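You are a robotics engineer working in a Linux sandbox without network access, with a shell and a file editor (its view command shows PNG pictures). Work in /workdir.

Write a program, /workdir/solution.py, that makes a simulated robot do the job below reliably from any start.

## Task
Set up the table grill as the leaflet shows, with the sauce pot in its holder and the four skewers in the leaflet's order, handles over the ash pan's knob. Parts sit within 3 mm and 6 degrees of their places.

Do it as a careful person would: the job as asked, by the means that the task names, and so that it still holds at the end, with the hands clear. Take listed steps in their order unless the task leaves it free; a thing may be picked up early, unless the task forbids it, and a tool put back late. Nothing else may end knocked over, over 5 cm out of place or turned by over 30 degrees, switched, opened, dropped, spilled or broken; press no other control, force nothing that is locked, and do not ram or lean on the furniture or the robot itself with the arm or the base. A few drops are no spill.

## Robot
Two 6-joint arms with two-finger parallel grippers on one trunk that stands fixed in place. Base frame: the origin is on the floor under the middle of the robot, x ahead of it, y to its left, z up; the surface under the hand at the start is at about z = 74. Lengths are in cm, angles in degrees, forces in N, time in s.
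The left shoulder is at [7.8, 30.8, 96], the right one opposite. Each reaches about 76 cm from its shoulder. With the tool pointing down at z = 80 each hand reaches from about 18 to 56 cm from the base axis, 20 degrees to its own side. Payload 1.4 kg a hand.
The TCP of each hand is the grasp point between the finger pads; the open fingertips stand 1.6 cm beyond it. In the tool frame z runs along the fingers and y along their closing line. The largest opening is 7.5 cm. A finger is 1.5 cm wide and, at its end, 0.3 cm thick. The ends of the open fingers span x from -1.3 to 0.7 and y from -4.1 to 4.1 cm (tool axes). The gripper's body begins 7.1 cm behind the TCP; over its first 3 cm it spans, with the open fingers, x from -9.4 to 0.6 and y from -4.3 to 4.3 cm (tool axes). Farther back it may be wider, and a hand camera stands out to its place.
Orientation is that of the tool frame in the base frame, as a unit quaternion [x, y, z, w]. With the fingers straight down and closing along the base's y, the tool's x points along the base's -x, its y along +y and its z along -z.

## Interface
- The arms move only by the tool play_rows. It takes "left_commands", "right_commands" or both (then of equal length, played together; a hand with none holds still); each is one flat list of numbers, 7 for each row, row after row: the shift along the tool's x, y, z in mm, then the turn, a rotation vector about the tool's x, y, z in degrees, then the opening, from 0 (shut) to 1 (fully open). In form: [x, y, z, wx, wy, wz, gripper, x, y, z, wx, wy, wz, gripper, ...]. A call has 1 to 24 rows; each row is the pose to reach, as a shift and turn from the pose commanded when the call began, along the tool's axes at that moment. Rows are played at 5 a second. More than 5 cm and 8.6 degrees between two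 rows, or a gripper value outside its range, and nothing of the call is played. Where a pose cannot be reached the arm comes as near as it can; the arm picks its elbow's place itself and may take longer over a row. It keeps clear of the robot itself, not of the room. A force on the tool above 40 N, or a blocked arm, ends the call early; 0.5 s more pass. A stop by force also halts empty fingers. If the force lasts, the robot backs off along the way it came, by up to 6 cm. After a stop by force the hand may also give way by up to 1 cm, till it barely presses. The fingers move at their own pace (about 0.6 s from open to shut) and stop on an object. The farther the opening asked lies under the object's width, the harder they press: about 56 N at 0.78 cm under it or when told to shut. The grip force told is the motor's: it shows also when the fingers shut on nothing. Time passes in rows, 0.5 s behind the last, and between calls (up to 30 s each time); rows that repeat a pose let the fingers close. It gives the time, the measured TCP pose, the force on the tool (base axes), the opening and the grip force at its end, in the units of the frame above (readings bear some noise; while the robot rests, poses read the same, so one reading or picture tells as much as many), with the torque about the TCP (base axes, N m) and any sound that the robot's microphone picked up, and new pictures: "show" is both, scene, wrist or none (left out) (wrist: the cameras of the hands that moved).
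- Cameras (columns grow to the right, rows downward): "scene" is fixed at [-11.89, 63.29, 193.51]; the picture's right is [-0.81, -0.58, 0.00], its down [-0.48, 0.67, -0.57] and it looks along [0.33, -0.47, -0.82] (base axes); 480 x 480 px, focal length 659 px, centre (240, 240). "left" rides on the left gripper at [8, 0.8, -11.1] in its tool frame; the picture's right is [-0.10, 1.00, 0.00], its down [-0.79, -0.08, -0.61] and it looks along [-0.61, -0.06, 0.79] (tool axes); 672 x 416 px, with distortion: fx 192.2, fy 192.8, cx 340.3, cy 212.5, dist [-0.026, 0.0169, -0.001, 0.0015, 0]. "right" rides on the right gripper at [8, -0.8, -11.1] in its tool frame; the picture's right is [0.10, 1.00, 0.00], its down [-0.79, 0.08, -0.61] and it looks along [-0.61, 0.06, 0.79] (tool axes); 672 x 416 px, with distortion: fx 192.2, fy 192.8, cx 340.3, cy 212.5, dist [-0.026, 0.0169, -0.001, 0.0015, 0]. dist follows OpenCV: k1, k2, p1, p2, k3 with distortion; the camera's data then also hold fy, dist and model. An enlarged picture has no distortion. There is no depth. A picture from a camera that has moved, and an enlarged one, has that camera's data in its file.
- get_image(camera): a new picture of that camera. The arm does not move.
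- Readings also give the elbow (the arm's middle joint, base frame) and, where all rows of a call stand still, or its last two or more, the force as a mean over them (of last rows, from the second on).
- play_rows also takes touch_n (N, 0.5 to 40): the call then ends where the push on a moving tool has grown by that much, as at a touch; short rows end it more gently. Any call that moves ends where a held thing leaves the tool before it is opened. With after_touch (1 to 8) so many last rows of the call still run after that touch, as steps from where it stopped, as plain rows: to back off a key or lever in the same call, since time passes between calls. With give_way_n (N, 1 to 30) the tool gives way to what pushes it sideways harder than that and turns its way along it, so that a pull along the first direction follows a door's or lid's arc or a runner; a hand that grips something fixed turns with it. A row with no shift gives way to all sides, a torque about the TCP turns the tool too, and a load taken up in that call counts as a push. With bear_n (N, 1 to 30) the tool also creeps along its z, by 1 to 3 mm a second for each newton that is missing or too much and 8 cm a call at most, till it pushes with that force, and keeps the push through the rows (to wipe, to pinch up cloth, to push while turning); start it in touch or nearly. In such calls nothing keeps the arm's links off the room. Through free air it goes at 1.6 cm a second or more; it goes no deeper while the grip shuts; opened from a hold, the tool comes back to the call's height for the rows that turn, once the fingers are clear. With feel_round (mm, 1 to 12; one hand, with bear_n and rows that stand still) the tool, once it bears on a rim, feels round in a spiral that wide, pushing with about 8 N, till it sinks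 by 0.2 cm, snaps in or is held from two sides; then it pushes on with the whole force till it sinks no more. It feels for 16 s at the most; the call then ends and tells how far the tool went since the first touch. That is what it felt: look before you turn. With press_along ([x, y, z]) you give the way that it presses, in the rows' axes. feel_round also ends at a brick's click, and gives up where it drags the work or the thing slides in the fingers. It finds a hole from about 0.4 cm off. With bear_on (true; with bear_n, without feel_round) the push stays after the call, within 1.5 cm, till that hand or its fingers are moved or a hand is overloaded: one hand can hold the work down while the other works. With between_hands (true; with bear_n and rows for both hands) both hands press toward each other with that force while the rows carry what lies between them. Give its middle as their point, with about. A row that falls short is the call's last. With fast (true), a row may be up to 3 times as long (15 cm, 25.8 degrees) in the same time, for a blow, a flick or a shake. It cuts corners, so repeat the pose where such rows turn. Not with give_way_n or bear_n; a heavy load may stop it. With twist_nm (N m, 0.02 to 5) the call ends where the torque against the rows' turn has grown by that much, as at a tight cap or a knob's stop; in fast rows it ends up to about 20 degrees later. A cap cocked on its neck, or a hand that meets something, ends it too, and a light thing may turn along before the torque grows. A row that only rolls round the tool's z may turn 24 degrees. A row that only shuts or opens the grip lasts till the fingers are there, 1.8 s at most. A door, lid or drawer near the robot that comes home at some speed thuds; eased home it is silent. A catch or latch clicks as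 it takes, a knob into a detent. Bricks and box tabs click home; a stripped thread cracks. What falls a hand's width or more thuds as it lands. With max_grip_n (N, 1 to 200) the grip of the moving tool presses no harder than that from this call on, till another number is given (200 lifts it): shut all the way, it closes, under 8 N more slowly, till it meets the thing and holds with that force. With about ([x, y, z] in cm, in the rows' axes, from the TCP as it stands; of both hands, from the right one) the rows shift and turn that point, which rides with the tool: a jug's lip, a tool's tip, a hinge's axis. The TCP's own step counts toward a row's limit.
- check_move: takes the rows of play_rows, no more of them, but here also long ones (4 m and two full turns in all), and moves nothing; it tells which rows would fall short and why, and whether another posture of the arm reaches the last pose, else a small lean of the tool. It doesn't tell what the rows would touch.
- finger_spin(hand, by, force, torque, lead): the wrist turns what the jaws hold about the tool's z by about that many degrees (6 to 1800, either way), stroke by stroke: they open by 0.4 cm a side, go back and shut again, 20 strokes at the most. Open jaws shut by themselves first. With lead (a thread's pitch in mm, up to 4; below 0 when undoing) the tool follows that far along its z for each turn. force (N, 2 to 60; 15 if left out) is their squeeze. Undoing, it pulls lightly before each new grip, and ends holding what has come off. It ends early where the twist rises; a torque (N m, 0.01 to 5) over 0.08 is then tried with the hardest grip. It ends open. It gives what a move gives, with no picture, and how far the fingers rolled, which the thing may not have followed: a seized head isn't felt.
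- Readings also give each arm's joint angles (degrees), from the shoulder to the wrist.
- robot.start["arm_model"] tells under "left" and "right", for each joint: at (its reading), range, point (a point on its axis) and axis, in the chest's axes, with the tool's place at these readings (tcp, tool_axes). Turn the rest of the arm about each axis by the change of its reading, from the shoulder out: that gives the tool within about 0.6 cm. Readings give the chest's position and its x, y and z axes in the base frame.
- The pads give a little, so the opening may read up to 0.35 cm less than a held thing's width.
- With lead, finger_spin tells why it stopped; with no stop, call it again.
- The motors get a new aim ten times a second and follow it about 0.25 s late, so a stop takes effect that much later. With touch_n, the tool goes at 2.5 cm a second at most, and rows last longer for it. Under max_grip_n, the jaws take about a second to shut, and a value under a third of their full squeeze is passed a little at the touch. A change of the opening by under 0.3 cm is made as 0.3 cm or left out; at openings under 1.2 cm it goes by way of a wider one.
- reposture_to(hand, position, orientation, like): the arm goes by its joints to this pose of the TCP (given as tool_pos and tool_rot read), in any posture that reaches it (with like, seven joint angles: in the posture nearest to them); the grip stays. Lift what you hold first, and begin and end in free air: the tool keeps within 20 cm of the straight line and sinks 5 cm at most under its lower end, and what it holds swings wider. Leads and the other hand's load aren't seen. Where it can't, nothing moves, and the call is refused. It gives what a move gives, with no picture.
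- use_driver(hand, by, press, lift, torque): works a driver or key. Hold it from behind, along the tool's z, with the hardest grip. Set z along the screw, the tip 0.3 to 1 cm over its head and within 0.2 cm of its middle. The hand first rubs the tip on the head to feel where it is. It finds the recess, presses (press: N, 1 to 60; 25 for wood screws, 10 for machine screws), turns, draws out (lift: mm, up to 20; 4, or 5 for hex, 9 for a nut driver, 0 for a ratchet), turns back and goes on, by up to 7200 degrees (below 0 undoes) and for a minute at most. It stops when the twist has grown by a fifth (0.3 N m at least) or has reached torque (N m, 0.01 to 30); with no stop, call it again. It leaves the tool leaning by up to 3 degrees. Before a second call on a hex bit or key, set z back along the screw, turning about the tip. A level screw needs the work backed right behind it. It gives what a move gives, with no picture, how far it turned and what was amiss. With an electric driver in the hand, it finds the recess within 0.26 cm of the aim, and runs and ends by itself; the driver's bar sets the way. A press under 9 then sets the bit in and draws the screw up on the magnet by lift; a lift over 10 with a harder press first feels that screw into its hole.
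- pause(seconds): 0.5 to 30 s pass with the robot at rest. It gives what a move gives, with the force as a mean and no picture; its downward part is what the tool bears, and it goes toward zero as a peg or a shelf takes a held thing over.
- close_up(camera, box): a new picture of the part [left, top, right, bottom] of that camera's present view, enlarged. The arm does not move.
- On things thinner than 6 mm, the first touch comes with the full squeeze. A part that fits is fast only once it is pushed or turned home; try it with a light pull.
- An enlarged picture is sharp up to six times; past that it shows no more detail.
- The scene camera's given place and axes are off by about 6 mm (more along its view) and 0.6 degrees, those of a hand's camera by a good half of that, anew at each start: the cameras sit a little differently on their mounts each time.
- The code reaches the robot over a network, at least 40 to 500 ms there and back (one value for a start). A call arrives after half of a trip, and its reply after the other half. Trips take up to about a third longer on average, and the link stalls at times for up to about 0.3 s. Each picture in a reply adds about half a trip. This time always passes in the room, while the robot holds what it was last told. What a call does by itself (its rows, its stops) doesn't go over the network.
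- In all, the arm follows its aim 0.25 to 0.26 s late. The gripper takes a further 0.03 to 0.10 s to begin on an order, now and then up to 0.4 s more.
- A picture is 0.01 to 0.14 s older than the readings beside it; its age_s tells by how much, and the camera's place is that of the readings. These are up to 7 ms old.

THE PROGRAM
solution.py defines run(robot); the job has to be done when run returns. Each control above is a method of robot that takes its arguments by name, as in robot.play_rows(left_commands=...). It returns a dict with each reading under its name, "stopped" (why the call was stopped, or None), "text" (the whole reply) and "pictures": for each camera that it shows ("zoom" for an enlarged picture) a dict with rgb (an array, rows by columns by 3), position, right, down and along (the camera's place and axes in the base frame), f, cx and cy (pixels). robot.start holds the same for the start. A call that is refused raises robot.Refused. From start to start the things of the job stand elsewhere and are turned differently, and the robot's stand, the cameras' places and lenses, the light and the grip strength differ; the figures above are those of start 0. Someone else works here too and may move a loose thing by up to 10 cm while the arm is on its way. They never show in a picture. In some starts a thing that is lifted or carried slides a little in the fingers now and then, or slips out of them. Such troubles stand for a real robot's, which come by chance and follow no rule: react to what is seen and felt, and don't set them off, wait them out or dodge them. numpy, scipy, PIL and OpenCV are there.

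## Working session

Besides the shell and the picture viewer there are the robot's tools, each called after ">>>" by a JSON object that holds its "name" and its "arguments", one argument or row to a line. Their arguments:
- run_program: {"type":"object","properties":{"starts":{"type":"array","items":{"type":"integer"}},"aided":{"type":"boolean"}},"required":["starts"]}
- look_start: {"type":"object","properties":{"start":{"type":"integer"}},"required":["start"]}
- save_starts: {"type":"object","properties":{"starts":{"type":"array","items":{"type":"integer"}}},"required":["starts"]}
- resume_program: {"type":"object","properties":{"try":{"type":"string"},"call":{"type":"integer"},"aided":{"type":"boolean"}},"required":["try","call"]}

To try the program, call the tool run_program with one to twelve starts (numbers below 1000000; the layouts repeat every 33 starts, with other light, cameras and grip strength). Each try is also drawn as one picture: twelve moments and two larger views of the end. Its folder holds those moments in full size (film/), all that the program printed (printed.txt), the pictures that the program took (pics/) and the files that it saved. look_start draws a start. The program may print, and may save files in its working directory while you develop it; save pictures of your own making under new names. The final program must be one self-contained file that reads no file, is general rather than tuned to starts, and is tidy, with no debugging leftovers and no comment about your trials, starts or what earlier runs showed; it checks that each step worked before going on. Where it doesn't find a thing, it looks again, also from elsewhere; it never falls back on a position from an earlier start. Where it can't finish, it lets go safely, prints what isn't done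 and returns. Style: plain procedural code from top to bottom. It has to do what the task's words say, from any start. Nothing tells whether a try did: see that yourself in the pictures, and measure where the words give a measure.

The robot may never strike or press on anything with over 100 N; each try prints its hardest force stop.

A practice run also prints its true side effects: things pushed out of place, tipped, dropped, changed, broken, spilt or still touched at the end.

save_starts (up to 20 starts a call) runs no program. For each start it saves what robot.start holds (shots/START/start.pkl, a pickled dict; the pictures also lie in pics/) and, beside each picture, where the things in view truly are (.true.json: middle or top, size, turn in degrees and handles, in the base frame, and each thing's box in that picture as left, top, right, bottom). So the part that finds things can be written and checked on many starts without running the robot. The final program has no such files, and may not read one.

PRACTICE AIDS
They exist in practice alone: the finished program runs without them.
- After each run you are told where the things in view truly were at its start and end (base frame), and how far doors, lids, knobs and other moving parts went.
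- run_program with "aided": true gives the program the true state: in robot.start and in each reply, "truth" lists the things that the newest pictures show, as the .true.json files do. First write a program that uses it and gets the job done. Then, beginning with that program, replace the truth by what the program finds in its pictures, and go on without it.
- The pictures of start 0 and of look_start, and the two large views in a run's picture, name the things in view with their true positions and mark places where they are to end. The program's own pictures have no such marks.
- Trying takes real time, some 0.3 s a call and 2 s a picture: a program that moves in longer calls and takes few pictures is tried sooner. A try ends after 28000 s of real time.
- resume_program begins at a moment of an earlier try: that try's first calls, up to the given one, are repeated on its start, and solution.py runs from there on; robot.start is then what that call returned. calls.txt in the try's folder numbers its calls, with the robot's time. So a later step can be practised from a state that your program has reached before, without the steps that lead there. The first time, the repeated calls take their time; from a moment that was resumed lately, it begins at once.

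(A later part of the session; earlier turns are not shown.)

```bash
cd /workdir && cat src/g_plan.py
```

```text
# ---------------------------------------------------------------- the relief of the table, and grasps

CELL, CORNER, CELLS = 0.4, np.array([0.0, -104.0]), (280, 470)
PLATFORM = box(0, 16, -48, 48, TABLE, 85)


def relief(placed, margin=0.0):
    """The height of these (name, pose) pairs over each cell of the table, widened by a margin."""
    heights = np.full(CELLS, TABLE, np.float32)
    solids = [carry(T, solid.reshape(-1, 3)) for name, T in placed for solid in SHAPES[name]["bulk"]] + [PLATFORM.reshape(-1, 3)]
    for corners in sorted(solids, key=lambda corners: corners[:, 2].max()):
        outline = cv2.convexHull(np.rint((corners[:, :2] - CORNER)[:, ::-1] / CELL * 16).astype(np.int32))
        cv2.fillConvexPoly(heights, outline, float(corners[:, 2].max()), shift=4)
    size = 2 * int(round(margin / CELL)) + 1
    return cv2.dilate(heights, cv2.getStructuringElement(cv2.MORPH_ELLIPSE, (size, size)))


def under(grid, points):
    cells = np.clip((points[..., :2] - CORNER.astype(np.float32)) / CELL + 0.5, 0, np.array(CELLS, np.float32) - 1).astype(int)
    return grid[cells[..., 0], cells[..., 1]]


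def spread_out(poses, points):
    """The points as each of many poses carries them."""
    return in_camera(np.eye(4), poses, points)


def standing(job, leave=()):
    """The (name, pose) pairs of all things that no hand holds."""
    gone = [n for name in job.on if name in leave or job.on[name] in SIDE for n in with_load(job, name)]
    return [(name, where(job, name)) for name in job.place if name not in gone]


def wire(solids, step):
    """Points along the edges of solids."""
    points = []
    for low, high in solids:
        for a, b in [*zip(low, high), *zip(low, np.roll(low, 1, 0)), *zip(high, np.roll(high, 1, 0))]:
            points += list(np.linspace(a, b, int(np.linalg.norm(b - a) / step) + 2))
    points = np.array(points)
    return points[np.unique(np.rint(points / (0.6 * step)), axis=0, return_index=True)[1]]


BODY = wire(hand_solids(7.5)[-2:-1] + CAMERA_SOLIDS + [rod(-4.4, 0, 3.2, -14, -9.3, sides=8)], 2.0)
SKIN = {name: wire(shape["bulk"], 2.0) for name, shape in SHAPES.items()}


def finger_points(opening):
    """Points on the fingers, whose backs count as running straight from tip to root."""
    solids, points = np.array(finger_solids(opening)), []
    for inner, _, back, front in np.vstack([solids[[0, 6], 0], solids[:, 1]]):
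        back[0] = np.interp(back[2], (-6.9, 1.55), (-10, -0.65))
        points += [inner, *np.linspace(front, back, int((front[0] - back[0]) / 1.3) + 2)]
    return np.array(points)


def pinch(point, heading, tilt):
    """A tool whose fingers close across the heading and lean toward it by tilt."""
    return shift(*point) @ spin(2, heading) @ spin(1, -tilt) @ DOWN


def grasps_for(name):
    """Each grasp is the tool's pose on the thing, the thing's width there, the openings before and after it, and a cost."""
    tilts = (-12, 0, 12, 24, 35, 44)
    if name == "ash pan":
        grasps = [(pinch((0, -1.5, 2.5), h, t), 3.6, 5.4, abs(t) / 25) for h in (0, 180) for t in tilts[:-1]]
        grasps += [(pinch((0, -1.9, 1.9), -90, t), 2.58, 4.4, 4 + t / 25) for t in (0, 12, 24)]
    elif name == "grate":
        grasps = [(pinch((0, 0, 2.4), h, t), 0.72, 2.8, abs(t) / 25) for h in (0, 180) for t in tilts]
        grasps += [(pinch((0, 0, 2.4), h, t), 3.8, 5.6, 0.4 + abs(t) / 15) for h in (-90, 90) for t in tilts]
    elif name in RAILS:
        grasps = [(pinch((x, 0, 5.0), h, t), 0.3, 2.2, abs(x) / 4 + abs(t) / 30) for x in (-4.8, 0, 4.8) for h in (0, 180) for t in tilts]
        grasps += [(shift(x, 0, 4.4) @ spin(0, side) @ pinch((0, 0, -0.3), h, t) @ shift(0, 0, -1.55), 3.16, 4.6, t / 15)
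                   for x in (-4.8, 4.8) for side in (-90, 90) for h in (0, 180) for t in (0, 12, 24)]
    elif name == "pot":
        grasps = [(pinch((0, 0, 3.4), h, t), 4.9, 6.8, t / 30) for h in range(0, 360, 30) for t in (0, 15, 30, 42)]
    elif name == "grill":
        spots = [((x, y, 7.9), h, abs(x) / 12) for x in (-6, 0, 6) for y in (-6.31, 6.31) for h in (0, 180)]
        spots += [((x, 0, 7.9), h, 1.0) for x in (-10.81, 10.81) for h in (-90, 90)]
        grasps = [(pinch(p, h, t), 0.37, 2.8, cost + t / 30) for p, h, cost in spots for t in (0, 18, 36)]
    else:
        grasps = [(shift(0, y, 0) @ spin(1, lean) @ pinch((0, 0, 0.5), h, t), 1.58, 3.1,
                   (-9.4 - y) / 4 + abs(t) / 35 + abs(lean) / 25 + (h < 0) / 3)
                  for y in (-9.4, -12.4) for h in (-90, 90) for t in tilts for lean in (-20, 0, 20)]
    grasps = [grasp for grasp in grasps if depth_outside(SHAPES[name], carry(grasp[0], BODY)).min() > 1.2]
    slack = 1.2 if name == "ash pan" else 3.6 if name in RAILS else 2.6
    return [{"number": k, "pose": T, "width": width, "opening": opening, "release": min(width + slack, 7.5), "cost": cost,
             "edgewise": name in RAILS and width > 1} for k, (T, width, opening, cost) in enumerate(grasps)]


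GRASPS = {name: grasps_for(name) for name in ("grill", "ash pan", "grate", "pot", *RAILS, *FOODS)}


EXTREMES = np.array([(x, y * s, z) for x, y, z in ((0.6, 4.1, 1.6), (-1.3, 4.1, 1.6), (1, 5.4, -4.5), (-5.4, 5.4, -4.5),
                                                   (-10, 6.4, -6.9), (10.3, 2, -11), (10.3, 2, -13.5)) for s in (-1, 1)])


def reach_cost(job, hand, tools, rise=7.0, spare=0.0):
    """The cost of holding the tool in each of these poses and a little above it; infinite out of reach or at the robot's body."""
    room = np.minimum(joint_room(joints_to(job, hand, tools)), joint_room(joints_to(job, hand, shift(0, 0, rise) @ tools)) + 2) - spare
    x, y, z = np.moveaxis(spread_out(tools, EXTREMES), 2, 0)
    body = np.minimum(np.maximum(x - 16.6, z - 85.6), np.hypot(x - 6, np.abs(y) - 30) - 7.5).min(1)
    return np.where((room > 5) & (body > 1.3), (np.maximum(15 - room, 0) / 7) ** 2 + np.maximum(3 - body, 0), np.inf)


def crowding(grids, tools, opening):
    """The cost of what stands close to the open hand in these poses; infinite where the hand would touch it."""
    fingers, body = spread_out(tools, finger_points(opening)), spread_out(tools, BODY)
    tight, wide = ((under(grids[k], fingers) > fingers[..., 2] + 0.15).any(1) | (under(grids[k + 1], body) > body[..., 2] - 0.6 - k).any(1)
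                   for k in (0, 1))
    return np.where(tight, np.inf, 2.0 * wide)


def surroundings(placed):
    return [relief(placed, margin) for margin in (0.0, 0.8, 1.6)]


def toppled(name, T):
    """Whether this is a rail that lies on its side; it can then be pinched only from edge to edge."""
    return name in RAILS and T[2, 2] < 0.77


def grasp_costs(job, name, poses, grids=None, opening="opening"):
    """The cost of each hand's each grasp on a thing in each of these poses, among what the grids hold."""
    costs = np.full((2, len(GRASPS[name]), len(poses)), np.inf)
    for k, grasp in enumerate(GRASPS[name]):
        if grasp["edgewise"] != toppled(name, poses[0]):
            continue
        held = job.on[name] in SIDE and job.grasp[job.on[name]]["number"] == k
        tools = poses @ (inv(job.place[name]) if held else grasp["pose"])
        costs[:, k] = [reach_cost(job, hand, tools, spare=3 * (opening == "release" and not held)) + grasp["cost"] / 2 for hand in SIDE]
        some = np.isfinite(costs[:, k]).any(0)
        if grids is not None and some.any():
            costs[:, k, some] += crowding(grids, shift(0, 0, 0.8 * grasp["edgewise"]) @ tools[some], grasp[opening])
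    return costs


# ---------------------------------------------------------------- where the parts belong, and how they get there

PAN_STOP, PAN_START = 3.7, 13.4


def seats_for(job, name):
    """The poses on the grill in which a part is in its place."""
    if name in FOODS:
        return [shift(SLOTS[job.order.index(name)], 0, 11.8)]
    return seats_on(job, name, "grill")[:1 if name == "ash pan" else None]


def nearest_seat(job, name):
    """The seat that a part on the grill is closest to."""
    T = job.place[name]
    seats = [seat @ spin(2, yaw_of(inv(seat) @ T)) for seat in seats_for(job, name)] if name == "pot" else seats_for(job, name)
    return min(seats, key=lambda seat: np.dot(gap(seat, T), (1, 0.05)))


def seat_costs(job, name, grills, seat, grids=None):
    """The cost of each hand's each grasp for bringing a part to a seat, for each of these poses of the grill."""
    if name != "ash pan":
        return grasp_costs(job, name, grills @ seat, grids, "release")
    return np.maximum(*(grasp_costs(job, name, grills @ shift(0, -out, 0.3) @ seat, grids, "release") for out in (PAN_STOP, PAN_START)))


def lifting_costs(job, name, leave=()):
    """The cost of each hand's each grasp on a thing as it stands; of a held thing, only the present grasp is to be had."""
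    hand = job.on[name]
    if hand not in SIDE:
        return grasp_costs(job, name, where(job, name)[None], surroundings(standing(job, [name, *leave])))[..., 0] + job.setbacks[name]
    costs = np.full(job.setbacks[name].shape, np.inf)
    costs[list(SIDE).index(hand), job.grasp[hand]["number"]] = 0
    return costs


def seating_costs(job, name, grill):
    """The costs for each hand, grasp and seat, with the grill in this pose."""
    load = with_load(job, "grill")
    grids = surroundings([(n, grill @ inv(where(job, "grill")) @ T if n in load else T) for n, T in standing(job, [name])])
    costs = [seat_costs(job, name, grill[None], seat, grids) for seat in seats_for(job, name)]
    return np.concatenate(costs, 2) + job.setbacks[name][..., None]


def cheapest(costs):
    """The least cost, and the hand, the grasp's number and any further index that go with it."""
    side, *rest = np.unravel_index(costs.argmin(), costs.shape)
    return costs.min(), list(SIDE)[side], *rest


def filled(x0, x1, y0, y1, step=2.0):
    return flats(np.linspace(x0, x1, int((x1 - x0) / step) + 2), np.linspace(y0, y1, int((y1 - y0) / step) + 2), [0], 0)[:, :3, 3]


def footprint(name):
    low, high = SHAPES[name]["corners"].min(0), SHAPES[name]["corners"].max(0)
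    if name == "ash pan":
        return np.vstack([filled(-8, 8, -0.3, 12), filled(-1.3, 1.3, -3.1, 0)])
    return SKIN[name] if name == "pot" else filled(low[0], high[0], low[1], high[1])


def distances(taken):
    """For each cell the distance to the nearest cell that is taken."""
    return np.minimum(cv2.distanceTransform((~taken).astype(np.uint8), cv2.DIST_L2, 5) * CELL, 50)


def parking(job, name, seating, way=None):
    """The best way to set a thing down elsewhere on the table, clear of the grill's way, so that it can go to its seat from there."""
    x0, x1, y0, y1 = job.table
    here, others = where(job, name), standing(job, [name])
    spots = flats(np.arange(x0, min(x1, 66), 1.5), np.arange(y0, y1, 1.5), yaw_of(here) + np.arange(0, 360, 20),
                  TABLE + (1.4 if name in FOODS else 0))
    spots = spots[np.linalg.norm(spots[:, :2, 3] - here[:2, 3], axis=1) < 45]
    taken = relief(others) > TABLE + 0.1
    points = spread_out(spots, footprint(name))
    room = under(distances(taken if way is None else taken | swept(way)), points).min(1)
    overhang = np.maximum([x0, y0] - points[..., :2], points[..., :2] - [x1, y1]).max((1, 2)).clip(0)
    brink = np.maximum(x0 + 6 - points[..., 0].min(1), 0) * (name == "pot" or name in FOODS)
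    extra = np.maximum(3.5 - room, 0) / 2 + overhang / 2 + brink / 3 + np.linalg.norm(spots[:, :2, 3] - here[:2, 3], axis=1) / 25
    index = np.flatnonzero((overhang <= (3 if name in ("ash pan", "grate") else 0)) & (room > 1.2))
    index = index[np.argsort(extra[index])[:1500]]
    if not len(index):
        return np.inf, None, None, None
    later = there = grasp_costs(job, name, spots[index], surroundings(others))
    if way is not None:
        later = grasp_costs(job, name, spots[index], surroundings(standing(job, [name, "grill"]) + built_up(name, way[-1])))
    onward = (later + seating.min(2)[..., None]).min((0, 1))
    cost, hand, grasp, spot = cheapest(lifting_costs(job, name)[..., None] + there + onward + extra[index])
    return cost, hand, GRASPS[name][grasp], spots[index[spot]]


# ---------------------------------------------------------------- where the grill has to stand, and its way there

PARTS = ("ash pan", "grate", *RAILS, "pot", *FOODS)
GRILL_LOW = np.vstack([filled(-11, 11, -6.5, 6.5), [(x, y, 0) for x in (-12.6, 12.6) for y in (-5.6, 5.6)]])
GRILL_HIGH = np.vstack([rod(16, 0, 2.8, 0, 0, sides=10)[0], [(13, 0, 0), (16, 0, 0)]])
LANE = np.vstack([filled(-8.5, 8.5, -21, -6.5), filled(-4, 4, -25, -21)])
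SECOND_GRASP = 5.0


def built_up(name, grill):
    """The grill in this pose with the tall parts that it bears when the named one is due, as (name, pose) pairs."""
    tall = [(RAILS[0], shift(0, -5, 7)), (RAILS[1], shift(0, 5, 7)), ("pot", shift(16, 0, 5))]
    return [("grill", grill)] + [(part, grill @ T) for part, T in tall if PARTS.index(part) < PARTS.index(name) and name not in RAILS]


def working_costs(job, grills):
    """How hard each part is to bring in for each of these poses of the grill: from where it is, and once it is set down anew."""
    work, middle, live = {}, flat(85, 0, 0), np.ones(len(grills), bool)
    for name in PARTS:
        if job.on[name] == "grill" or not live.any():
            continue
        grids, costs = surroundings(built_up(name, middle)), []
        free = lifting_costs(job, name, ["grill"])
        lifting = np.repeat(free[..., None], live.sum(), 2)
        if job.on[name] not in SIDE:
            beside = middle @ np.linalg.inv(grills[live]) @ where(job, name)
            near = np.linalg.norm(beside[:, :2, 3] - middle[:2, 3], axis=1) < 36
            for k in np.flatnonzero(np.isfinite(free).any(0) & near.any()):
                lifting[:, k, near] += crowding(grids, beside[near] @ GRASPS[name][k]["pose"], GRASPS[name][k]["opening"])
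        again = np.inf if name in RAILS else SECOND_GRASP + 3 * (name in FOODS) + (lifting.min((0, 1)) if np.isfinite(free).any() else 0)
        for seat in seats_for(job, name)[:1 if name == "pot" else None]:
            held = middle @ (shift(0, -PAN_STOP, 0.3) if name == "ash pan" else np.eye(4)) @ seat
            tight = np.array([crowding(grids, (held @ grasp["pose"])[None], grasp["release"]) for grasp in GRASPS[name]])
            seating = seat_costs(job, name, grills[live], seat) + tight
            anew = 1.5 * seating.min((0, 1))
            pairs = (lifting.min(1) + seating.min(1)).min(0) if name == "pot" else (lifting + seating).min((0, 1))
            costs.append((np.minimum(pairs, anew + again), anew))
        work[name] = np.full((2, len(grills)), np.inf)
        work[name][:, live] = np.reshape(costs, (-1, 2, 2, live.sum())).min(1).mean(0) if name in RAILS else np.min(costs, 0)
        live &= np.isfinite(work[name][int(job.on[name] is None)])
    return work


def grill_ways(job, loose):
    """Some cheap ways for the grill for each choice of loose things to clear away, as (cost, those things, its poses)."""
    here, (x0, x1, _, _) = where(job, "grill"), job.table
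    axes = [here[k, 3] + 2.0 * np.arange(min((low - here[k, 3]) // 2, 0), max((high - here[k, 3]) // 2, 0) + 1)
            for k, low, high in ((0, 34, 60), (1, -36, 14))] + [yaw_of(here) + np.arange(0, 360, 10.0)]
    grills = flats(*axes)
    number = np.arange(len(grills)).reshape([len(axis) for axis in axes])
    start = number[np.abs(axes[0] - here[0, 3]).argmin(), np.abs(axes[1] - here[1, 3]).argmin(), 0]
    low, high, lane = (spread_out(grills, points) for points in (GRILL_LOW, GRILL_HIGH, LANE))
    rooms, lanes = {}, {}
    for name in ["fixed"] + loose:
        heights = relief(standing(job, loose + ["grill"]) if name == "fixed" else [(name, where(job, name))])
        clear = distances(heights > TABLE + 0.1)
        room = np.minimum(under(clear, low).min(1), under(distances(heights > TABLE + 3.5), high).min(1))
        if name == "fixed":
            room = np.minimum(room, np.minimum(low[..., 0].min(1) - x0 + 2.5, x1 + 6 - low[..., 0].max(1)))
        rooms[name] = np.where(room >= min(1.6, max(room[start] - 0.3, 0.1)), room, 0)
        lanes[name] = (under(clear, lane).min(1) > 1.2) | (name == "ash pan") | (job.on["ash pan"] == "grill")
    ends = np.zeros(number.shape, bool)
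    ends[np.unravel_index(start, number.shape)[0] % 2::2, np.unravel_index(start, number.shape)[1] % 2::2, ::2] = True
    ends = ends.ravel() & (rooms["fixed"] > 0) & lanes["fixed"]
    costs = working_costs(job, grills[ends])
    steps = []
    for i, j, k in itertools.product((-1, 0, 1), repeat=3):
        a = number[max(-i, 0):len(axes[0]) - max(i, 0), max(-j, 0):len(axes[1]) - max(j, 0)]
        b = np.roll(number, (-i, -j, -k), (0, 1, 2))[max(-i, 0):len(axes[0]) - max(i, 0), max(-j, 0):len(axes[1]) - max(j, 0)]
        steps.append(np.c_[a.ravel(), b.ravel(), np.full(a.size, 0.2 * np.sqrt(i * i + j * j + k * k) + 1e-6)])
    steps = np.vstack(steps)
    a, b = steps[:, 0].astype(int), steps[:, 1].astype(int)
    ways = []
    for cleared in (c for count in range(len(loose) + 1) for c in itertools.combinations(loose, count)):
        kept = [name for name in rooms if name not in cleared]
        room, work = np.min([rooms[name] for name in kept], 0), np.full(len(grills), np.inf)
        work[ends] = sum(cost[int(name in cleared)] for name, cost in costs.items())
        tight, free = np.maximum(4 - room, 0), room[b] > 0
        graph = csr_matrix((steps[free, 2] * (1 + tight[b[free]]), (a[free], b[free])), (len(grills),) * 2)
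        length, before = dijkstra(graph, indices=start, return_predecessors=True)
        cost = np.where(np.all([lanes[name] for name in kept], 0), work + length + (length > 0) * (5 + 4 * job.chores + tight), np.inf)
        cost += sum((3 if name == "pot" else 6) + 6 * job.chores for name in cleared)
        for end in set(best_apart(grills, -cost, 6, 5, 25)) & set(np.flatnonzero(np.isfinite(cost))):
            way = [end]
            while way[-1] != start:
                way.append(before[way[-1]])
            ways.append((cost[end], cleared, grills[way[::-1]]))
    return sorted(ways, key=lambda way: way[0])


def swept(way):
    """The cells that the grill passes over on its way, with the lane that the ash pan needs at its end."""
    taken = np.zeros(CELLS, np.uint8)
    for points in [*spread_out(way, GRILL_LOW), *spread_out(way, GRILL_HIGH), carry(way[-1], LANE)]:
        cv2.fillConvexPoly(taken, cv2.convexHull(np.rint((points[:, :2] - CORNER)[:, ::-1] / CELL).astype(np.int32)), 1)
    return distances(taken > 0) < 1.2


def route(job, name):
    """The cheapest way for a part to its seat, as its cost, the hand, the grasp, and the seat or else a spot to grasp it anew."""
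    seating = seating_costs(job, name, where(job, "grill"))
    cost, hand, k, seat = cheapest(lifting_costs(job, name)[..., None] + seating)
    if cost > SECOND_GRASP and name not in RAILS:
        detour, other, grasp, spot = parking(job, name, seating)
        if detour + SECOND_GRASP < cost:
            return detour + SECOND_GRASP, other, grasp, None, spot
    return cost, hand, GRASPS[name][k], seats_for(job, name)[seat], None


def grill_plan(job):
    """The grill's way and the moves that clear it, each as (name, hand, grasp, spot); None if there is none."""
    loose = [name for name in PARTS if job.on[name] is None and name not in job.lost and np.isfinite(lifting_costs(job, name).min())]
    least, best, known = np.inf, None, job.place
    for total, cleared, way in grill_ways(job, loose)[:30]:
        job.place, moves = dict(known), []
        for name in sorted(cleared, key=lambda name: SHAPES[name]["radius"]):
            if total < least:
                grids = surroundings(built_up(name, way[-1]))
                seating = np.concatenate([seat_costs(job, name, way[-1:], seat, grids) for seat in seats_for(job, name)], 2)
                cost, hand, grasp, job.place[name] = parking(job, name, np.minimum(seating, 3 * SECOND_GRASP), way)
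                moves.append((name, hand, grasp, job.place[name]))
                total += cost / 2
        job.place["grill"] = way[-1]
        if total < least and job.on["ash pan"] != "grill":
            total += min(route(job, "ash pan")[0], 60) / 2
        if total < least:
            least, best = total, (way, moves)
    job.place = known
    return best


def plan_aside(job):
    """A plan that only draws the grill a little away from the loose things that it keeps the hands from; None if there is none."""
    hemmed = [name for name in PARTS if job.on[name] is None
              and lifting_costs(job, name, ["grill"]).min() < np.inf == lifting_costs(job, name).min()]
    here, clear = where(job, "grill"), distances(relief(standing(job, ["grill"])) > TABLE + 0.1)
    for end in sorted(nudged(here, 7.5, 24), key=lambda T: np.dot(gap(here, T), (1, 0.25))) if hemmed else ():
        way = np.array([here, *between(here, end, 2, 10)])
        room = under(clear, spread_out(way, np.vstack([GRILL_LOW, GRILL_HIGH]))).min(1)
        if room[-1] > 1.5 and room.min() >= min(room[0] - 0.3, 1.5) and len(way) > 2:
            grids = [surroundings(standing(job, [name, "grill"]) + built_up(name, end)) for name in hemmed]
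            if all(grasp_costs(job, name, where(job, name)[None], grid).min() < 2 for name, grid in zip(hemmed, grids)):
                return way, []
    return None
```

```bash
cd /workdir && cat src/j_work.py
```

```text
# ---------------------------------------------------------------- taking things and letting them go

def goal(job, hand, base, T, rise=0.0):
    """The tool's pose that brings its load, or the empty tool, above the pose T on a base thing (None for the table)."""
    load = held_by(job, hand)
    return shift(0, 0, rise) @ (where(job, base) @ T if base else T) @ (inv(job.place[load]) if load else np.eye(4))


def home_in(job, hand, base, T, rise, within, tries=3):
    """Move to that goal, then look and correct. within and the result: the miss sideways and in height."""
    for _ in range(tries):
        if joint_room(joints_to(job, hand, goal(job, hand, base, T, rise))) < 0:
            raise RuntimeError(f"the {hand} arm does not reach far enough")
        reach(job, hand, goal(job, hand, base, T, rise), np.array(within) * 0.8, 3)
        target = goal(job, hand, base, T, rise)
        blocked = miss(job, hand, target)[1] > 0.7 and tool_pose(job, hand)[2, 3] > target[2, 3] - 0.2
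        watch(job, hand, [name for name in (base, held_by(job, hand)) if name])
        left = miss(job, hand, goal(job, hand, base, T, rise))
        TRACE('home', base, held_by(job, hand), rise, left)
        if np.all(left < within) or blocked:
            break
    return left


def lay_down(job, hand):
    """Lower the load straight onto whatever is under it, and open the fingers there."""
    name, room = held_by(job, hand), headroom(job, hand, tool_pose(job, hand)[None], 0)[0]
    lower = shift(0, 0, min(0.5 - room, 0)) @ job.aim[hand]
    tried(job, play, hand, between(job.aim[hand], lower, 0.6, 5) + [lower] * 2)
    lose(job, name)
    set_fingers(job, hand, job.grasp[hand]["release"])


def check_hold(job, hand):
    """A load that has slid so far that the fingers hold a thinner part of it is about to fall."""
    name = held_by(job, hand)
    if name and job.reply[hand + "_opening"] < job.grasp[hand]["width"] - 1:
        lay_down(job, hand)
        raise RuntimeError(f"the {name} has slid in the fingers")


def watch(job, hand, focus):
    """Look, and make sure that the things in focus are where they should be."""
    check_hold(job, hand)
    job.unsure.update(name for name in focus if job.on[name] == "grill" and name != "grate")
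    seen = look(job, hand, focus)
    for name in focus:
        if name not in seen and job.on[name] != hand:
            if job.on[name] == "grill":
                lose(job, name)
            raise RuntimeError(f"the {name} is not seen where it was")


def failed_grasp(job, name, trouble):
    """A grasp has failed. A thing on the table or in a rack is to be sought anew, as it may only seem to be in that place."""
    if job.on[name] not in ("grill", *SIDE):
        job.lost.update(with_load(job, name))
    return RuntimeError(f"the fingers {trouble} the {name}")


def close_on(job, hand, name, grasp):
    job.opening[hand], job.grasp[hand], job.attempt = grasp["opening"], grasp, (name, hand, grasp["number"])
    go(job, hand, goal(job, hand, name, grasp["pose"], 7))
    watch(job, hand, [name])
    home_in(job, hand, name, grasp["pose"], 3.6, (0.4, 0.7), 2)
    rise = max(TABLE + 0.6 - carry(goal(job, hand, name, grasp["pose"]), finger_points(grasp["opening"]))[:, 2].min(), 0)
    if home_in(job, hand, name, grasp["pose"], rise, (0.22, 0.35)).max() > 0.7:
        raise failed_grasp(job, name, "do not get round")
    if grasp["edgewise"]:
        glide(job, hand, goal(job, hand, name, grasp["pose"], -0.5))
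    grip(job, hand, name, grasp)


def grip(job, hand, name, grasp):
    """Shut the fingers on a thing, and check by their opening that they have it."""
    off = to_six(inv(tool_pose(job, hand)) @ where(job, name) @ grasp["pose"])
    width = set_fingers(job, hand, 0, 18 if name == "pot" else 60)
    TRACE('closed', name, width, off)
    if not max(grasp["width"] - 0.5, EMPTY) < width < grasp["width"] + 0.35:
        set_fingers(job, hand, grasp["opening"])
        raise failed_grasp(job, name, "did not get")
    put(job, name, hand, from_six(off * [1, 0, 1, 0, 1, 0]) @ inv(grasp["pose"]))
    job.handled.add(name)


def pick(job, hand, name, grasp):
    if job.on[name] != hand:
        close_on(job, hand, name, grasp)
        glide(job, hand, shift(0, 0, 3.5) @ tool_pose(job, hand), 0.25)
        check_hold(job, hand)


def let_go(job, hand, base, T):
    """Open the fingers, with the load at the pose T on a base thing, and draw the hand up."""
    name = held_by(job, hand)
    put(job, name, base, T)
    job.unsure.add(name)
    job.placings[name] += base == "grill"
    job.on_edge[name] = False
    set_fingers(job, hand, job.grasp[hand]["release"])
    glide(job, hand, shift(0, 0, 4.5) @ tool_pose(job, hand), 0.4)
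    set_fingers(job, hand, 7.5)
    if name not in look(job, hand, [name, base] if base else [name]) and job.on[name] == base:
        lose(job, name)


def set_down(job, hand, spot):
    """Lower the load onto a spot of the table till the table holds the hand back, and let it go."""
    go(job, hand, goal(job, hand, None, spot, 6))
    watch(job, hand, [held_by(job, hand)])
    home_in(job, hand, None, spot, 1.2, (0.7, 0.6), 2)
    for depth in (0.5, 1.1, 1.7):
        glide(job, hand, goal(job, hand, None, spot, -depth))
        TRACE('  down', depth, tool_pose(job, hand)[2, 3] - goal(job, hand, None, spot)[2, 3])
        if tool_pose(job, hand)[2, 3] > goal(job, hand, None, spot, 0.3 - depth)[2, 3]:
            break
    let_go(job, hand, None, spot)


# ---------------------------------------------------------------- the parts into their places

ENTRY = {"grate": 4.6, "pot": 0.9, **dict.fromkeys(RAILS, 2.25), **dict.fromkeys(FOODS, 1.8)}


def look_from_beside(job, hand, seat, rise):
    """Hold the load beside the grill, where it does not hide it, and look."""
    tools = np.array([goal(job, hand, "grill", shift(0, y, 0) @ seat, rise) for y in (-11, 11, -7, 7, 0)])
    cameras = carry(inv(where(job, "grill")), (tools @ job.mount[hand])[:, :3, 3])
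    costs = np.minimum(reach_cost(job, hand, tools, 0), 20) + np.abs(cameras[:, 1]) / 8 + [0, 0, 2, 2, 5]
    go(job, hand, tools[np.argmin(costs + 50 * (headroom(job, hand, tools, 2.4) < 2))])
    watch(job, hand, ["grill", held_by(job, hand)])


def put_home(job, hand, base, seat, roll=0):
    """Centre the load just over its seat and let it go. Returns whether it got there."""
    name = held_by(job, hand)
    rise, within = (0.8, 0.14) if name in FOODS else (0.35, 0.25 if name in RAILS else 0.14)
    if name != "pot" and home_in(job, hand, base, seat @ spin(1, roll), rise, (within, 0.3), 4).max() > 0.6:
        return False
    if name in FOODS:
        ease(job, hand, goal(job, hand, base, seat @ spin(1, roll), 0.3))
    elif name != "grate":
        glide(job, hand, goal(job, hand, base, seat, -0.15), 0.15)
    let_go(job, hand, base, seat)
    return True


def off_the_rim(job, hand):
    """The shift on the grill that frees a grate caught on the rim: the soft wrist has swung toward the side that is caught."""
    x, y, _ = (read_pose(job.reply, hand)[:3, 3] - job.aim[hand][:3, 3]) @ where(job, "grill")[:3, :3]
    TRACE('caught', x, y)
    return shift(*unit(np.array([x, y, 0])) * [-0.4, -0.25, 0])


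def lower_into(job, hand, base, seat):
    """Bring the load down into its seat: over the opening, a little way in, and then home."""
    name, mouth = held_by(job, hand), seat
    if name == "grate":
        look_from_beside(job, hand, seat, ENTRY[name] + 3.5)
    else:
        go(job, hand, goal(job, hand, base, seat, ENTRY[name] + (6 if name in FOODS else 4)))
        watch(job, hand, [base, name])
    for _ in range(5):
        if miss(job, hand, goal(job, hand, base, mouth))[0] > 0.7:
            reach(job, hand, goal(job, hand, base, mouth, ENTRY[name] + 3.2), (0.4, 0.6), 2)
        if home_in(job, hand, base, mouth, ENTRY[name] + 1.0, (0.2, 0.5))[0] > 0.7:
            continue
        entered = name in FOODS or home_in(job, hand, base, mouth, max(ENTRY[name] - 1.0, 0), (0.5, 0.55), 1)[1] < 0.55
        if entered and put_home(job, hand, base, seat):
            return
        if name == "grate" and not entered:
            mouth = off_the_rim(job, hand) @ mouth
    raise RuntimeError(f"the {name} does not go into its place")


def straighten(job, name):
    """Grasp a part that is nearly in its place and set it right there.

    A blade on its edge is rolled so that it falls flat. The grate hides the grill's ends, so it is shifted without a look.
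    """
    seat, rolls = nearest_seat(job, name), (-40, 40) if job.on_edge.get(name) else (0,)
    there = grasp_costs(job, name, np.array([where(job, "grill") @ seat @ spin(1, a) for a in rolls]), surroundings(standing(job, [name])))
    cost, hand, k, roll = cheapest(lifting_costs(job, name)[..., None] + there)
    if not np.isfinite(cost):
        raise RuntimeError(f"the {name} cannot be grasped")
    close_on(job, hand, name, GRASPS[name][k])
    if name == "grate":
        reach(job, hand, goal(job, hand, "grill", seat, 0.35), (0.1, 0.25))
        return let_go(job, hand, "grill", seat)
    if name in FOODS:
        glide(job, hand, shift(0, 0, 1.0) @ tool_pose(job, hand), 0.15)
    if not put_home(job, hand, "grill", seat, rolls[roll]):
        raise RuntimeError(f"the {name} does not go into its place")


def rack_costs(job, name):
    """The rack of a rail or skewer, its free seats, and the cost of each hand's each grasp for setting the part in each."""
    rack = "rail stand" if name in RAILS else "skewer rest"
    seats = np.array(seats_on(job, name, rack))
    return rack, seats, grasp_costs(job, name, where(job, rack) @ seats, surroundings(standing(job, [name])), "release")


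def put_away(job, hand):
    """Set the hand's load down in a safe place: in its rack if it has one, or else on the table."""
    name = held_by(job, hand)
    if job.grasp[hand]["edgewise"]:
        go(job, hand, goal(job, hand, None, job.taken_from, 4))
        return lay_down(job, hand)
    if name in (*RAILS, *FOODS):
        rack, seats, costs = rack_costs(job, name)
        costs = costs[list(SIDE).index(hand), job.grasp[hand]["number"]]
        if np.isfinite(costs.min()) or name in RAILS:
            return lower_into(job, hand, rack, seats[costs.argmin()])
    cost, _, _, spot = parking(job, name, np.zeros(job.setbacks[name].shape + (1,)))
    if not np.isfinite(cost):
        job.place[name] = inv(job.grasp[hand]["pose"])
        raise RuntimeError(f"there is no room to set the {name} down")
    return set_down(job, hand, spot)


def take_off(job, name):
    """Take a skewer off the grill again."""
    cost, hand, k = cheapest(lifting_costs(job, name) + np.minimum(rack_costs(job, name)[2].min(2), 10))
    if not np.isfinite(cost):
        raise RuntimeError(f"the {name} cannot be grasped")
    job.settled.discard(name)
    pick(job, hand, name, GRASPS[name][k])
    put_away(job, hand)


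def meeting(job, name, giver, first):
    """The best way to pass on a rail that is pinched from edge to edge: its pose in the air, and the other hand's grasp by its faces."""
    taker, below = OTHER[giver], relief(standing(job, [name]), 3)
    rails = np.concatenate([flats((30, 35, 40), (-6, 2, 10, 18), range(0, 360, 15), z) @ spin(0, roll) @ shift(0, 0, -4.4)
                            for z in (94, 99) for roll in (-55, -45, 45, 55)])
    givers = rails @ first["pose"]
    costs = sum(reach_cost(job, giver, givers @ shift(0, 0, back), 0) for back in (0, -6))
    costs += (under(below, spread_out(rails, SKIN[name])).max(1) - TABLE) / 5
    seating, racking = seating_costs(job, name, where(job, "grill")), rack_costs(job, name)[2]
    onward = np.minimum(seating.min(2), racking.min(2) + SECOND_GRASP)[list(SIDE).index(taker)]
    best = (np.inf, None, None)
    for grasp in GRASPS[name]:
        if np.isfinite(onward[grasp["number"]]) and abs(grasp["pose"][0, 3] - first["pose"][0, 3]) > 8:
            takers = rails @ grasp["pose"]
            total = costs + onward[grasp["number"]] + sum(reach_cost(job, taker, takers @ shift(0, 0, back), 0) for back in (0, -9))
            total += 3 * (takers[:, 1, 2] - givers[:, 1, 2]) * SIDE[taker]
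            best = min(best, (total.min(), rails[total.argmin()], grasp), key=lambda option: option[0])
    return best


def pick_toppled(job, name):
    """Pinch a rail that lies on its side from edge to edge, in the way that best lets it be passed on."""
    lifting = lifting_costs(job, name)
    for side, k in zip(*np.nonzero(np.isfinite(lifting))):
        lifting[side, k] += meeting(job, name, list(SIDE)[side], GRASPS[name][k])[0]
    cost, hand, k = cheapest(lifting)
    TRACE('bring', name, cost, hand, k, 'edgewise')
    if not np.isfinite(cost):
        job.lost.add(name)
        raise RuntimeError(f"the {name} lies where it cannot be grasped")
    job.taken_from = where(job, name)
    pick(job, hand, name, GRASPS[name][k])


def pass_on(job, name):
    """Pass a rail that is pinched from edge to edge to the other hand, which can hold it upright."""
    giver, taker = job.on[name], OTHER[job.on[name]]
    _, rail, grasp = meeting(job, name, giver, job.grasp[giver])
    TRACE('meeting', _, to_six(rail), grasp["number"])
    if grasp is None:
        raise RuntimeError(f"the {name} cannot be passed on")
    go(job, giver, goal(job, giver, None, rail))
    watch(job, giver, [name])
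    job.opening[taker], job.grasp[taker] = 5.5, grasp
    travel(job, taker, where(job, name) @ grasp["pose"] @ shift(0, 0, -9))
    for back in (-4, 0):
        reach(job, taker, where(job, name) @ grasp["pose"] @ shift(0, 0, back), (0.4, 0.4), 2)
        if back:
            look(job, taker, [name])
    grip(job, taker, name, grasp)
    set_fingers(job, giver, 6)
    glide(job, giver, tool_pose(job, giver) @ shift(0, 0, -6), 0.5)
    set_fingers(job, giver, 7.5)
    watch(job, taker, [name])


def slide_in_pan(job, hand, seat):
    """Feed the ash pan into its slot till it lies there by itself; where its edge catches, try a little higher or lower."""
    before = shift(0, -PAN_START, 0) @ seat
    go(job, hand, goal(job, hand, "grill", before, 10))
    watch(job, hand, ["grill", "ash pan"])
    home_in(job, hand, "grill", before, 2.5, (0.7, 0.9), 2)
    for rise in (0.4, 0.65, 0.15, 0.5):
        home_in(job, hand, "grill", before, rise, (0.3, 0.2), 4)
        if all(home_in(job, hand, "grill", shift(0, -out, 0) @ seat, rise, (0.5, 0.45), 2)[0] < 0.7 for out in (10.8, PAN_STOP)):
            glide(job, hand, goal(job, hand, "grill", shift(0, -PAN_STOP, 0) @ seat, -0.1))
            return let_go(job, hand, "grill", shift(0, -PAN_STOP, 0) @ seat)
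        glide(job, hand, goal(job, hand, "grill", shift(0, -0.8, 0) @ before, 0.4))
        watch(job, hand, ["grill", "ash pan"])
    raise RuntimeError("the ash pan does not go into its slot")


def pan_push(job):
    """The best way to push the ash pan's knob: the hand, and the tool's poses on the grill before and after the push."""
    knob = carry(job.place["ash pan"], (0, -3.28, 1.5))
    lead = shift(0, min(knob[1], -9.8) + 8.3, min(knob[2] - 2.9, 0))
    grill, grids = where(job, "grill"), surroundings(standing(job, ["ash pan"]))
    kinds = list(itertools.product((0, 15, 30), (0, 180), (0, 12, 24, 35)))
    pushes = np.array([shift(0, -10.25 if lean == 0 else -10.05, 2.55) @ spin(0, lean) @ pinch((0, 0, 1.55), heading, tilt)
                       for lean, heading, tilt in kinds])
    costs = [sum(reach_cost(job, hand, tools) + crowding(grids, tools, 0) for tools in (grill @ lead @ pushes, grill @ pushes))
             + [lean / 10 + tilt / 40 for lean, _, tilt in kinds] for hand in SIDE]
    cost, hand, k = cheapest(np.array(costs))
    if not np.isfinite(cost):
        raise RuntimeError("the ash pan's knob is out of reach")
    return hand, lead @ pushes[k], pushes[k]


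def push_pan(job):
    """Push the ash pan home by its knob, with the fingers shut."""
    hand, before, after = pan_push(job)
    job.opening[hand], job.placings["ash pan"] = 0, job.placings["ash pan"] + 1
    go(job, hand, goal(job, hand, "grill", before, 6))
    watch(job, hand, ["grill", "ash pan"])
    home_in(job, hand, "grill", before, 0, (0.5, 0.35), 2)
    for beyond in (0.5, 1.1, 1.8):
        glide(job, hand, goal(job, hand, "grill", shift(0, beyond, 0) @ after), 0.25)
        lag = (inv(where(job, "grill")) @ tool_pose(job, hand))[1, 3] - after[1, 3]
        job.place["ash pan"] = shift(0, -6.5 + min(lag, 0), 1.4)
        job.unsure.add("ash pan")
        seen = look(job, hand, ["grill", "ash pan"])
        TRACE('push', beyond, lag, to_six(job.place["ash pan"]))
        if "ash pan" in seen and job.place["ash pan"][1, 3] > -6.62:
            break
    glide(job, hand, goal(job, hand, "grill", shift(0, -1.5, 0) @ after))
    if "ash pan" not in seen:
        lose(job, "ash pan")


def misplacement(job, name):
    """How far a part on the grill is from its nearest seat: along the grill's axes in cm, and in degrees."""
    T, seat, middle = job.place[name], nearest_seat(job, name), SHAPES[name]["middle"] * (name not in FOODS)
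    return np.r_[carry(T, middle) - carry(seat, middle), gap(seat, T)[1]]


def seated(job, name, allowance=0.0):
    """Whether a part is in its place. The limit grows with each placing, so that doubts about a part do not hold up the rest."""
    if job.on.get(name) != "grill" or name in job.lost or job.on_edge.get(name):
        return False
    x, y, z, angle = misplacement(job, name)
    limit = allowance + 0.03 * job.placings[name] + (0.21 if name in ("pot", *RAILS) else 0.16 if name == "grate" else 0.14)
    return (np.hypot(x * (name != "ash pan"), y) < limit and abs(z) < limit + 0.06
            and angle < (2.5 if name in RAILS else 4.0) + job.placings[name] + 10 * allowance)


# ---------------------------------------------------------------- dragging the grill, and a grate that lies too far away

def level_grill(job, hand):
    """The pinched grill stays flat while the fingers swing on its wall. Enter that, and return their swing in degrees."""
    true, known, first = (np.degrees(np.arctan2(up[0], -up[2])) for up in
                          (tool_pose(job, hand)[2], job.place["grill"][:, 2], job.grasp[hand]["pose"][2]))
    job.place["grill"] = spin(1, known - true) @ job.place["grill"]
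    return first - true


def drag_grill(job, way):
    """Pull the grill by a wall along as much of its way as one grasp allows. The command leads by what the soft arm lags."""
    total = np.cumsum(grasp_costs(job, "grill", way, surroundings(standing(job, ["grill"]))) + job.setbacks["grill"][..., None], 2)
    steps = np.isfinite(total).sum(2)
    mean = np.take_along_axis(total, np.maximum(steps - 1, 0)[..., None], 2)[..., 0] / np.maximum(steps, 1)
    _, hand, k = cheapest(np.where(steps > 1, mean + 0.5 * (len(way) - steps) + 2 * (steps < len(way)), np.inf))
    count = steps[list(SIDE).index(hand), k]
    if count < 2:
        raise RuntimeError("the grill is out of reach")
    close_on(job, hand, "grill", GRASPS["grill"][k])
    for n, T in enumerate([*way[1:count], *[way[count - 1]] * 4]):
        swing, reading = level_grill(job, hand), read_pose(job.reply, hand)
        if n >= count - 1 and np.all(np.array(gap(T, resting(where(job, "grill")))) < (0.8, 3)):
            break
        target = T @ inv(resting(where(job, "grill"))) @ tool_pose(job, hand) @ spin(1, 0.7 * swing)
        step = aim_for(job, hand, target) @ inv(reading)
        if gap(job.aim[hand], reading)[0] > 7:
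            break
        glide_to_aim(job, hand, step @ job.aim[hand], 0.5)
        level_grill(job, hand)
        if n % 3 == 2:
            look(job, hand, ["grill"])
        TRACE('drag', n, to_six(inv(T) @ where(job, "grill")), 'lag', to_six(inv(job.aim[hand]) @ read_pose(job.reply, hand)), swing, job.reply[hand + "_force"])
    glide_to_aim(job, hand, read_pose(job.reply, hand), 0.5)
    level_grill(job, hand)
    look(job, hand, ["grill"])
    let_go(job, hand, None, resting(where(job, "grill")))
    moved, left = (np.dot(gap(T, where(job, "grill")), (1, 0.25)) for T in way[[0, -1]])
    if moved < 1.2 and left > 2:
        raise RuntimeError("the grill does not move")


def ready_grill(job, due):
    """Bring the grill toward where its slot is free and all its places are within reach. Returns whether that was needed."""
    plan = grill_plan(job) or plan_aside(job)
    if plan is None:
        job.lost.add(due)
        raise RuntimeError("there is no room to work at the grill")
    way, moves = plan
    job.chores += len(way) > 1 or len(moves) > 0
    TRACE('plan', len(way), to_six(way[-1]), [m[:2] for m in moves])
    for name, hand, grasp, spot in moves:
        pick(job, hand, name, grasp)
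        set_down(job, hand, spot)
    rest = way
    for _ in range(2):
        if len(rest) > 1:
            drag_grill(job, rest)
            here = where(job, "grill")
            apart = np.array([np.dot(gap(here, T), (1, 0.25)) for T in way])
            rest = np.array([here, *way[min(apart.argmin() + 1, len(way) - 1):]]) if apart[-1] > 2 else []
    return len(way) > 1 or len(moves) > 0


def grate_pull(job):
    """The best way to draw the grate nearer: the hand, its pose with a fingertip on the table between two bars, and the pull."""
    here, others = where(job, "grate"), standing(job, ["grate"])
    clear, grids, best = distances(relief(others) > TABLE + 0.1), surroundings(others), (np.inf,)
    gaps = carry(here, [(1.805 * k, y, 0) for k in range(-5, 6) for y in (-3.6, 3.6)])
    leans = [(30, 0), (38, 0), (45, 0), (50, -45), (50, 45)]
    for hand in SIDE:
        hooks = np.array([aimed(hand, p, tilt, roll) for tilt, roll in leans for p in gaps])
        tips = spread_out(hooks, finger_points(0))
        arms = np.tile(gaps, (len(leans), 1)) - here[:3, 3]
        hooks[:, :3, 3] += here[:3, 3] + arms - tips[np.arange(len(tips)), tips[..., 2].argmin(1)]
        hooking = reach_cost(job, hand, hooks, 3) + crowding(grids, shift(0, 0, 0.3) @ hooks, 0) + np.repeat([0, 0.1, 0.5, 2, 2], len(gaps))
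        for heading in np.arange(120, 241, 10) if np.isfinite(hooking).any() else ():
            toward = spin(2, heading)[:3, 0]
            way = np.array([shift(*toward * d) @ here for d in np.arange(2, 15.0, 2)])
            room = np.minimum.accumulate(under(clear, spread_out(way, footprint("grate"))).min(1))
            from_shoulder = np.hypot(way[:, 0, 3] - 6, np.abs(way[:, 1, 3]) - 30)
            lifting = np.minimum(grasp_costs(job, "grate", way, grids).min((0, 1)), from_shoulder / 4)
            costs = np.where(room > 1, lifting + np.maximum(5 - room, 0) / 2 + np.arange(len(room)) / 12, np.inf)
            pull = way[costs.argmin(), :3, 3] - here[:3, 3]
            ends = shift(*pull + 0.3 * UP) @ hooks
            total = (costs.min() + hooking + reach_cost(job, hand, ends, 3) + crowding(grids, ends, 0)
                     + np.abs(np.cross(arms, toward)[:, 2]) / 2 - arms @ toward / 10)
            best = min(best, (total.min(), hand, hooks[total.argmin()], pull), key=lambda option: option[0])
    if len(best) == 1:
        raise RuntimeError("the grate is out of reach")
    TRACE('pull', best[0], best[1], to_six(inv(here) @ best[2]), best[3])
    return best[1:]


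def draw_grate(job):
    """Draw the grate nearer with the tips of the shut fingers between its bars."""
    hand, hook, pull = grate_pull(job)
    hook, job.opening[hand] = inv(where(job, "grate")) @ hook, 0
    go(job, hand, goal(job, hand, "grate", hook, 5))
    watch(job, hand, ["grate"])
    home_in(job, hand, "grate", hook, 1.5, (0.45, 0.4), 2)
    start = goal(job, hand, "grate", hook)
    glide(job, hand, shift(0, 0, -0.4) @ start)
    step = -1.4 * UP
    for _ in range(4):
        play(job, hand, between(job.aim[hand], shift(*step) @ job.aim[hand], 0.5, 3))
        step = unit(pull) * ((start[:3, 3] + pull - tool_pose(job, hand)[:3, 3]) @ unit(pull) + 1)
        if step @ unit(pull) < 0.7:
            break
    glide_to_aim(job, hand, read_pose(job.reply, hand), 0.5)
    glide(job, hand, shift(0, 0, 6) @ tool_pose(job, hand), 0.5)
    job.place["grate"] = shift(*pull) @ where(job, "grate")
    lose(job, "grate")
```

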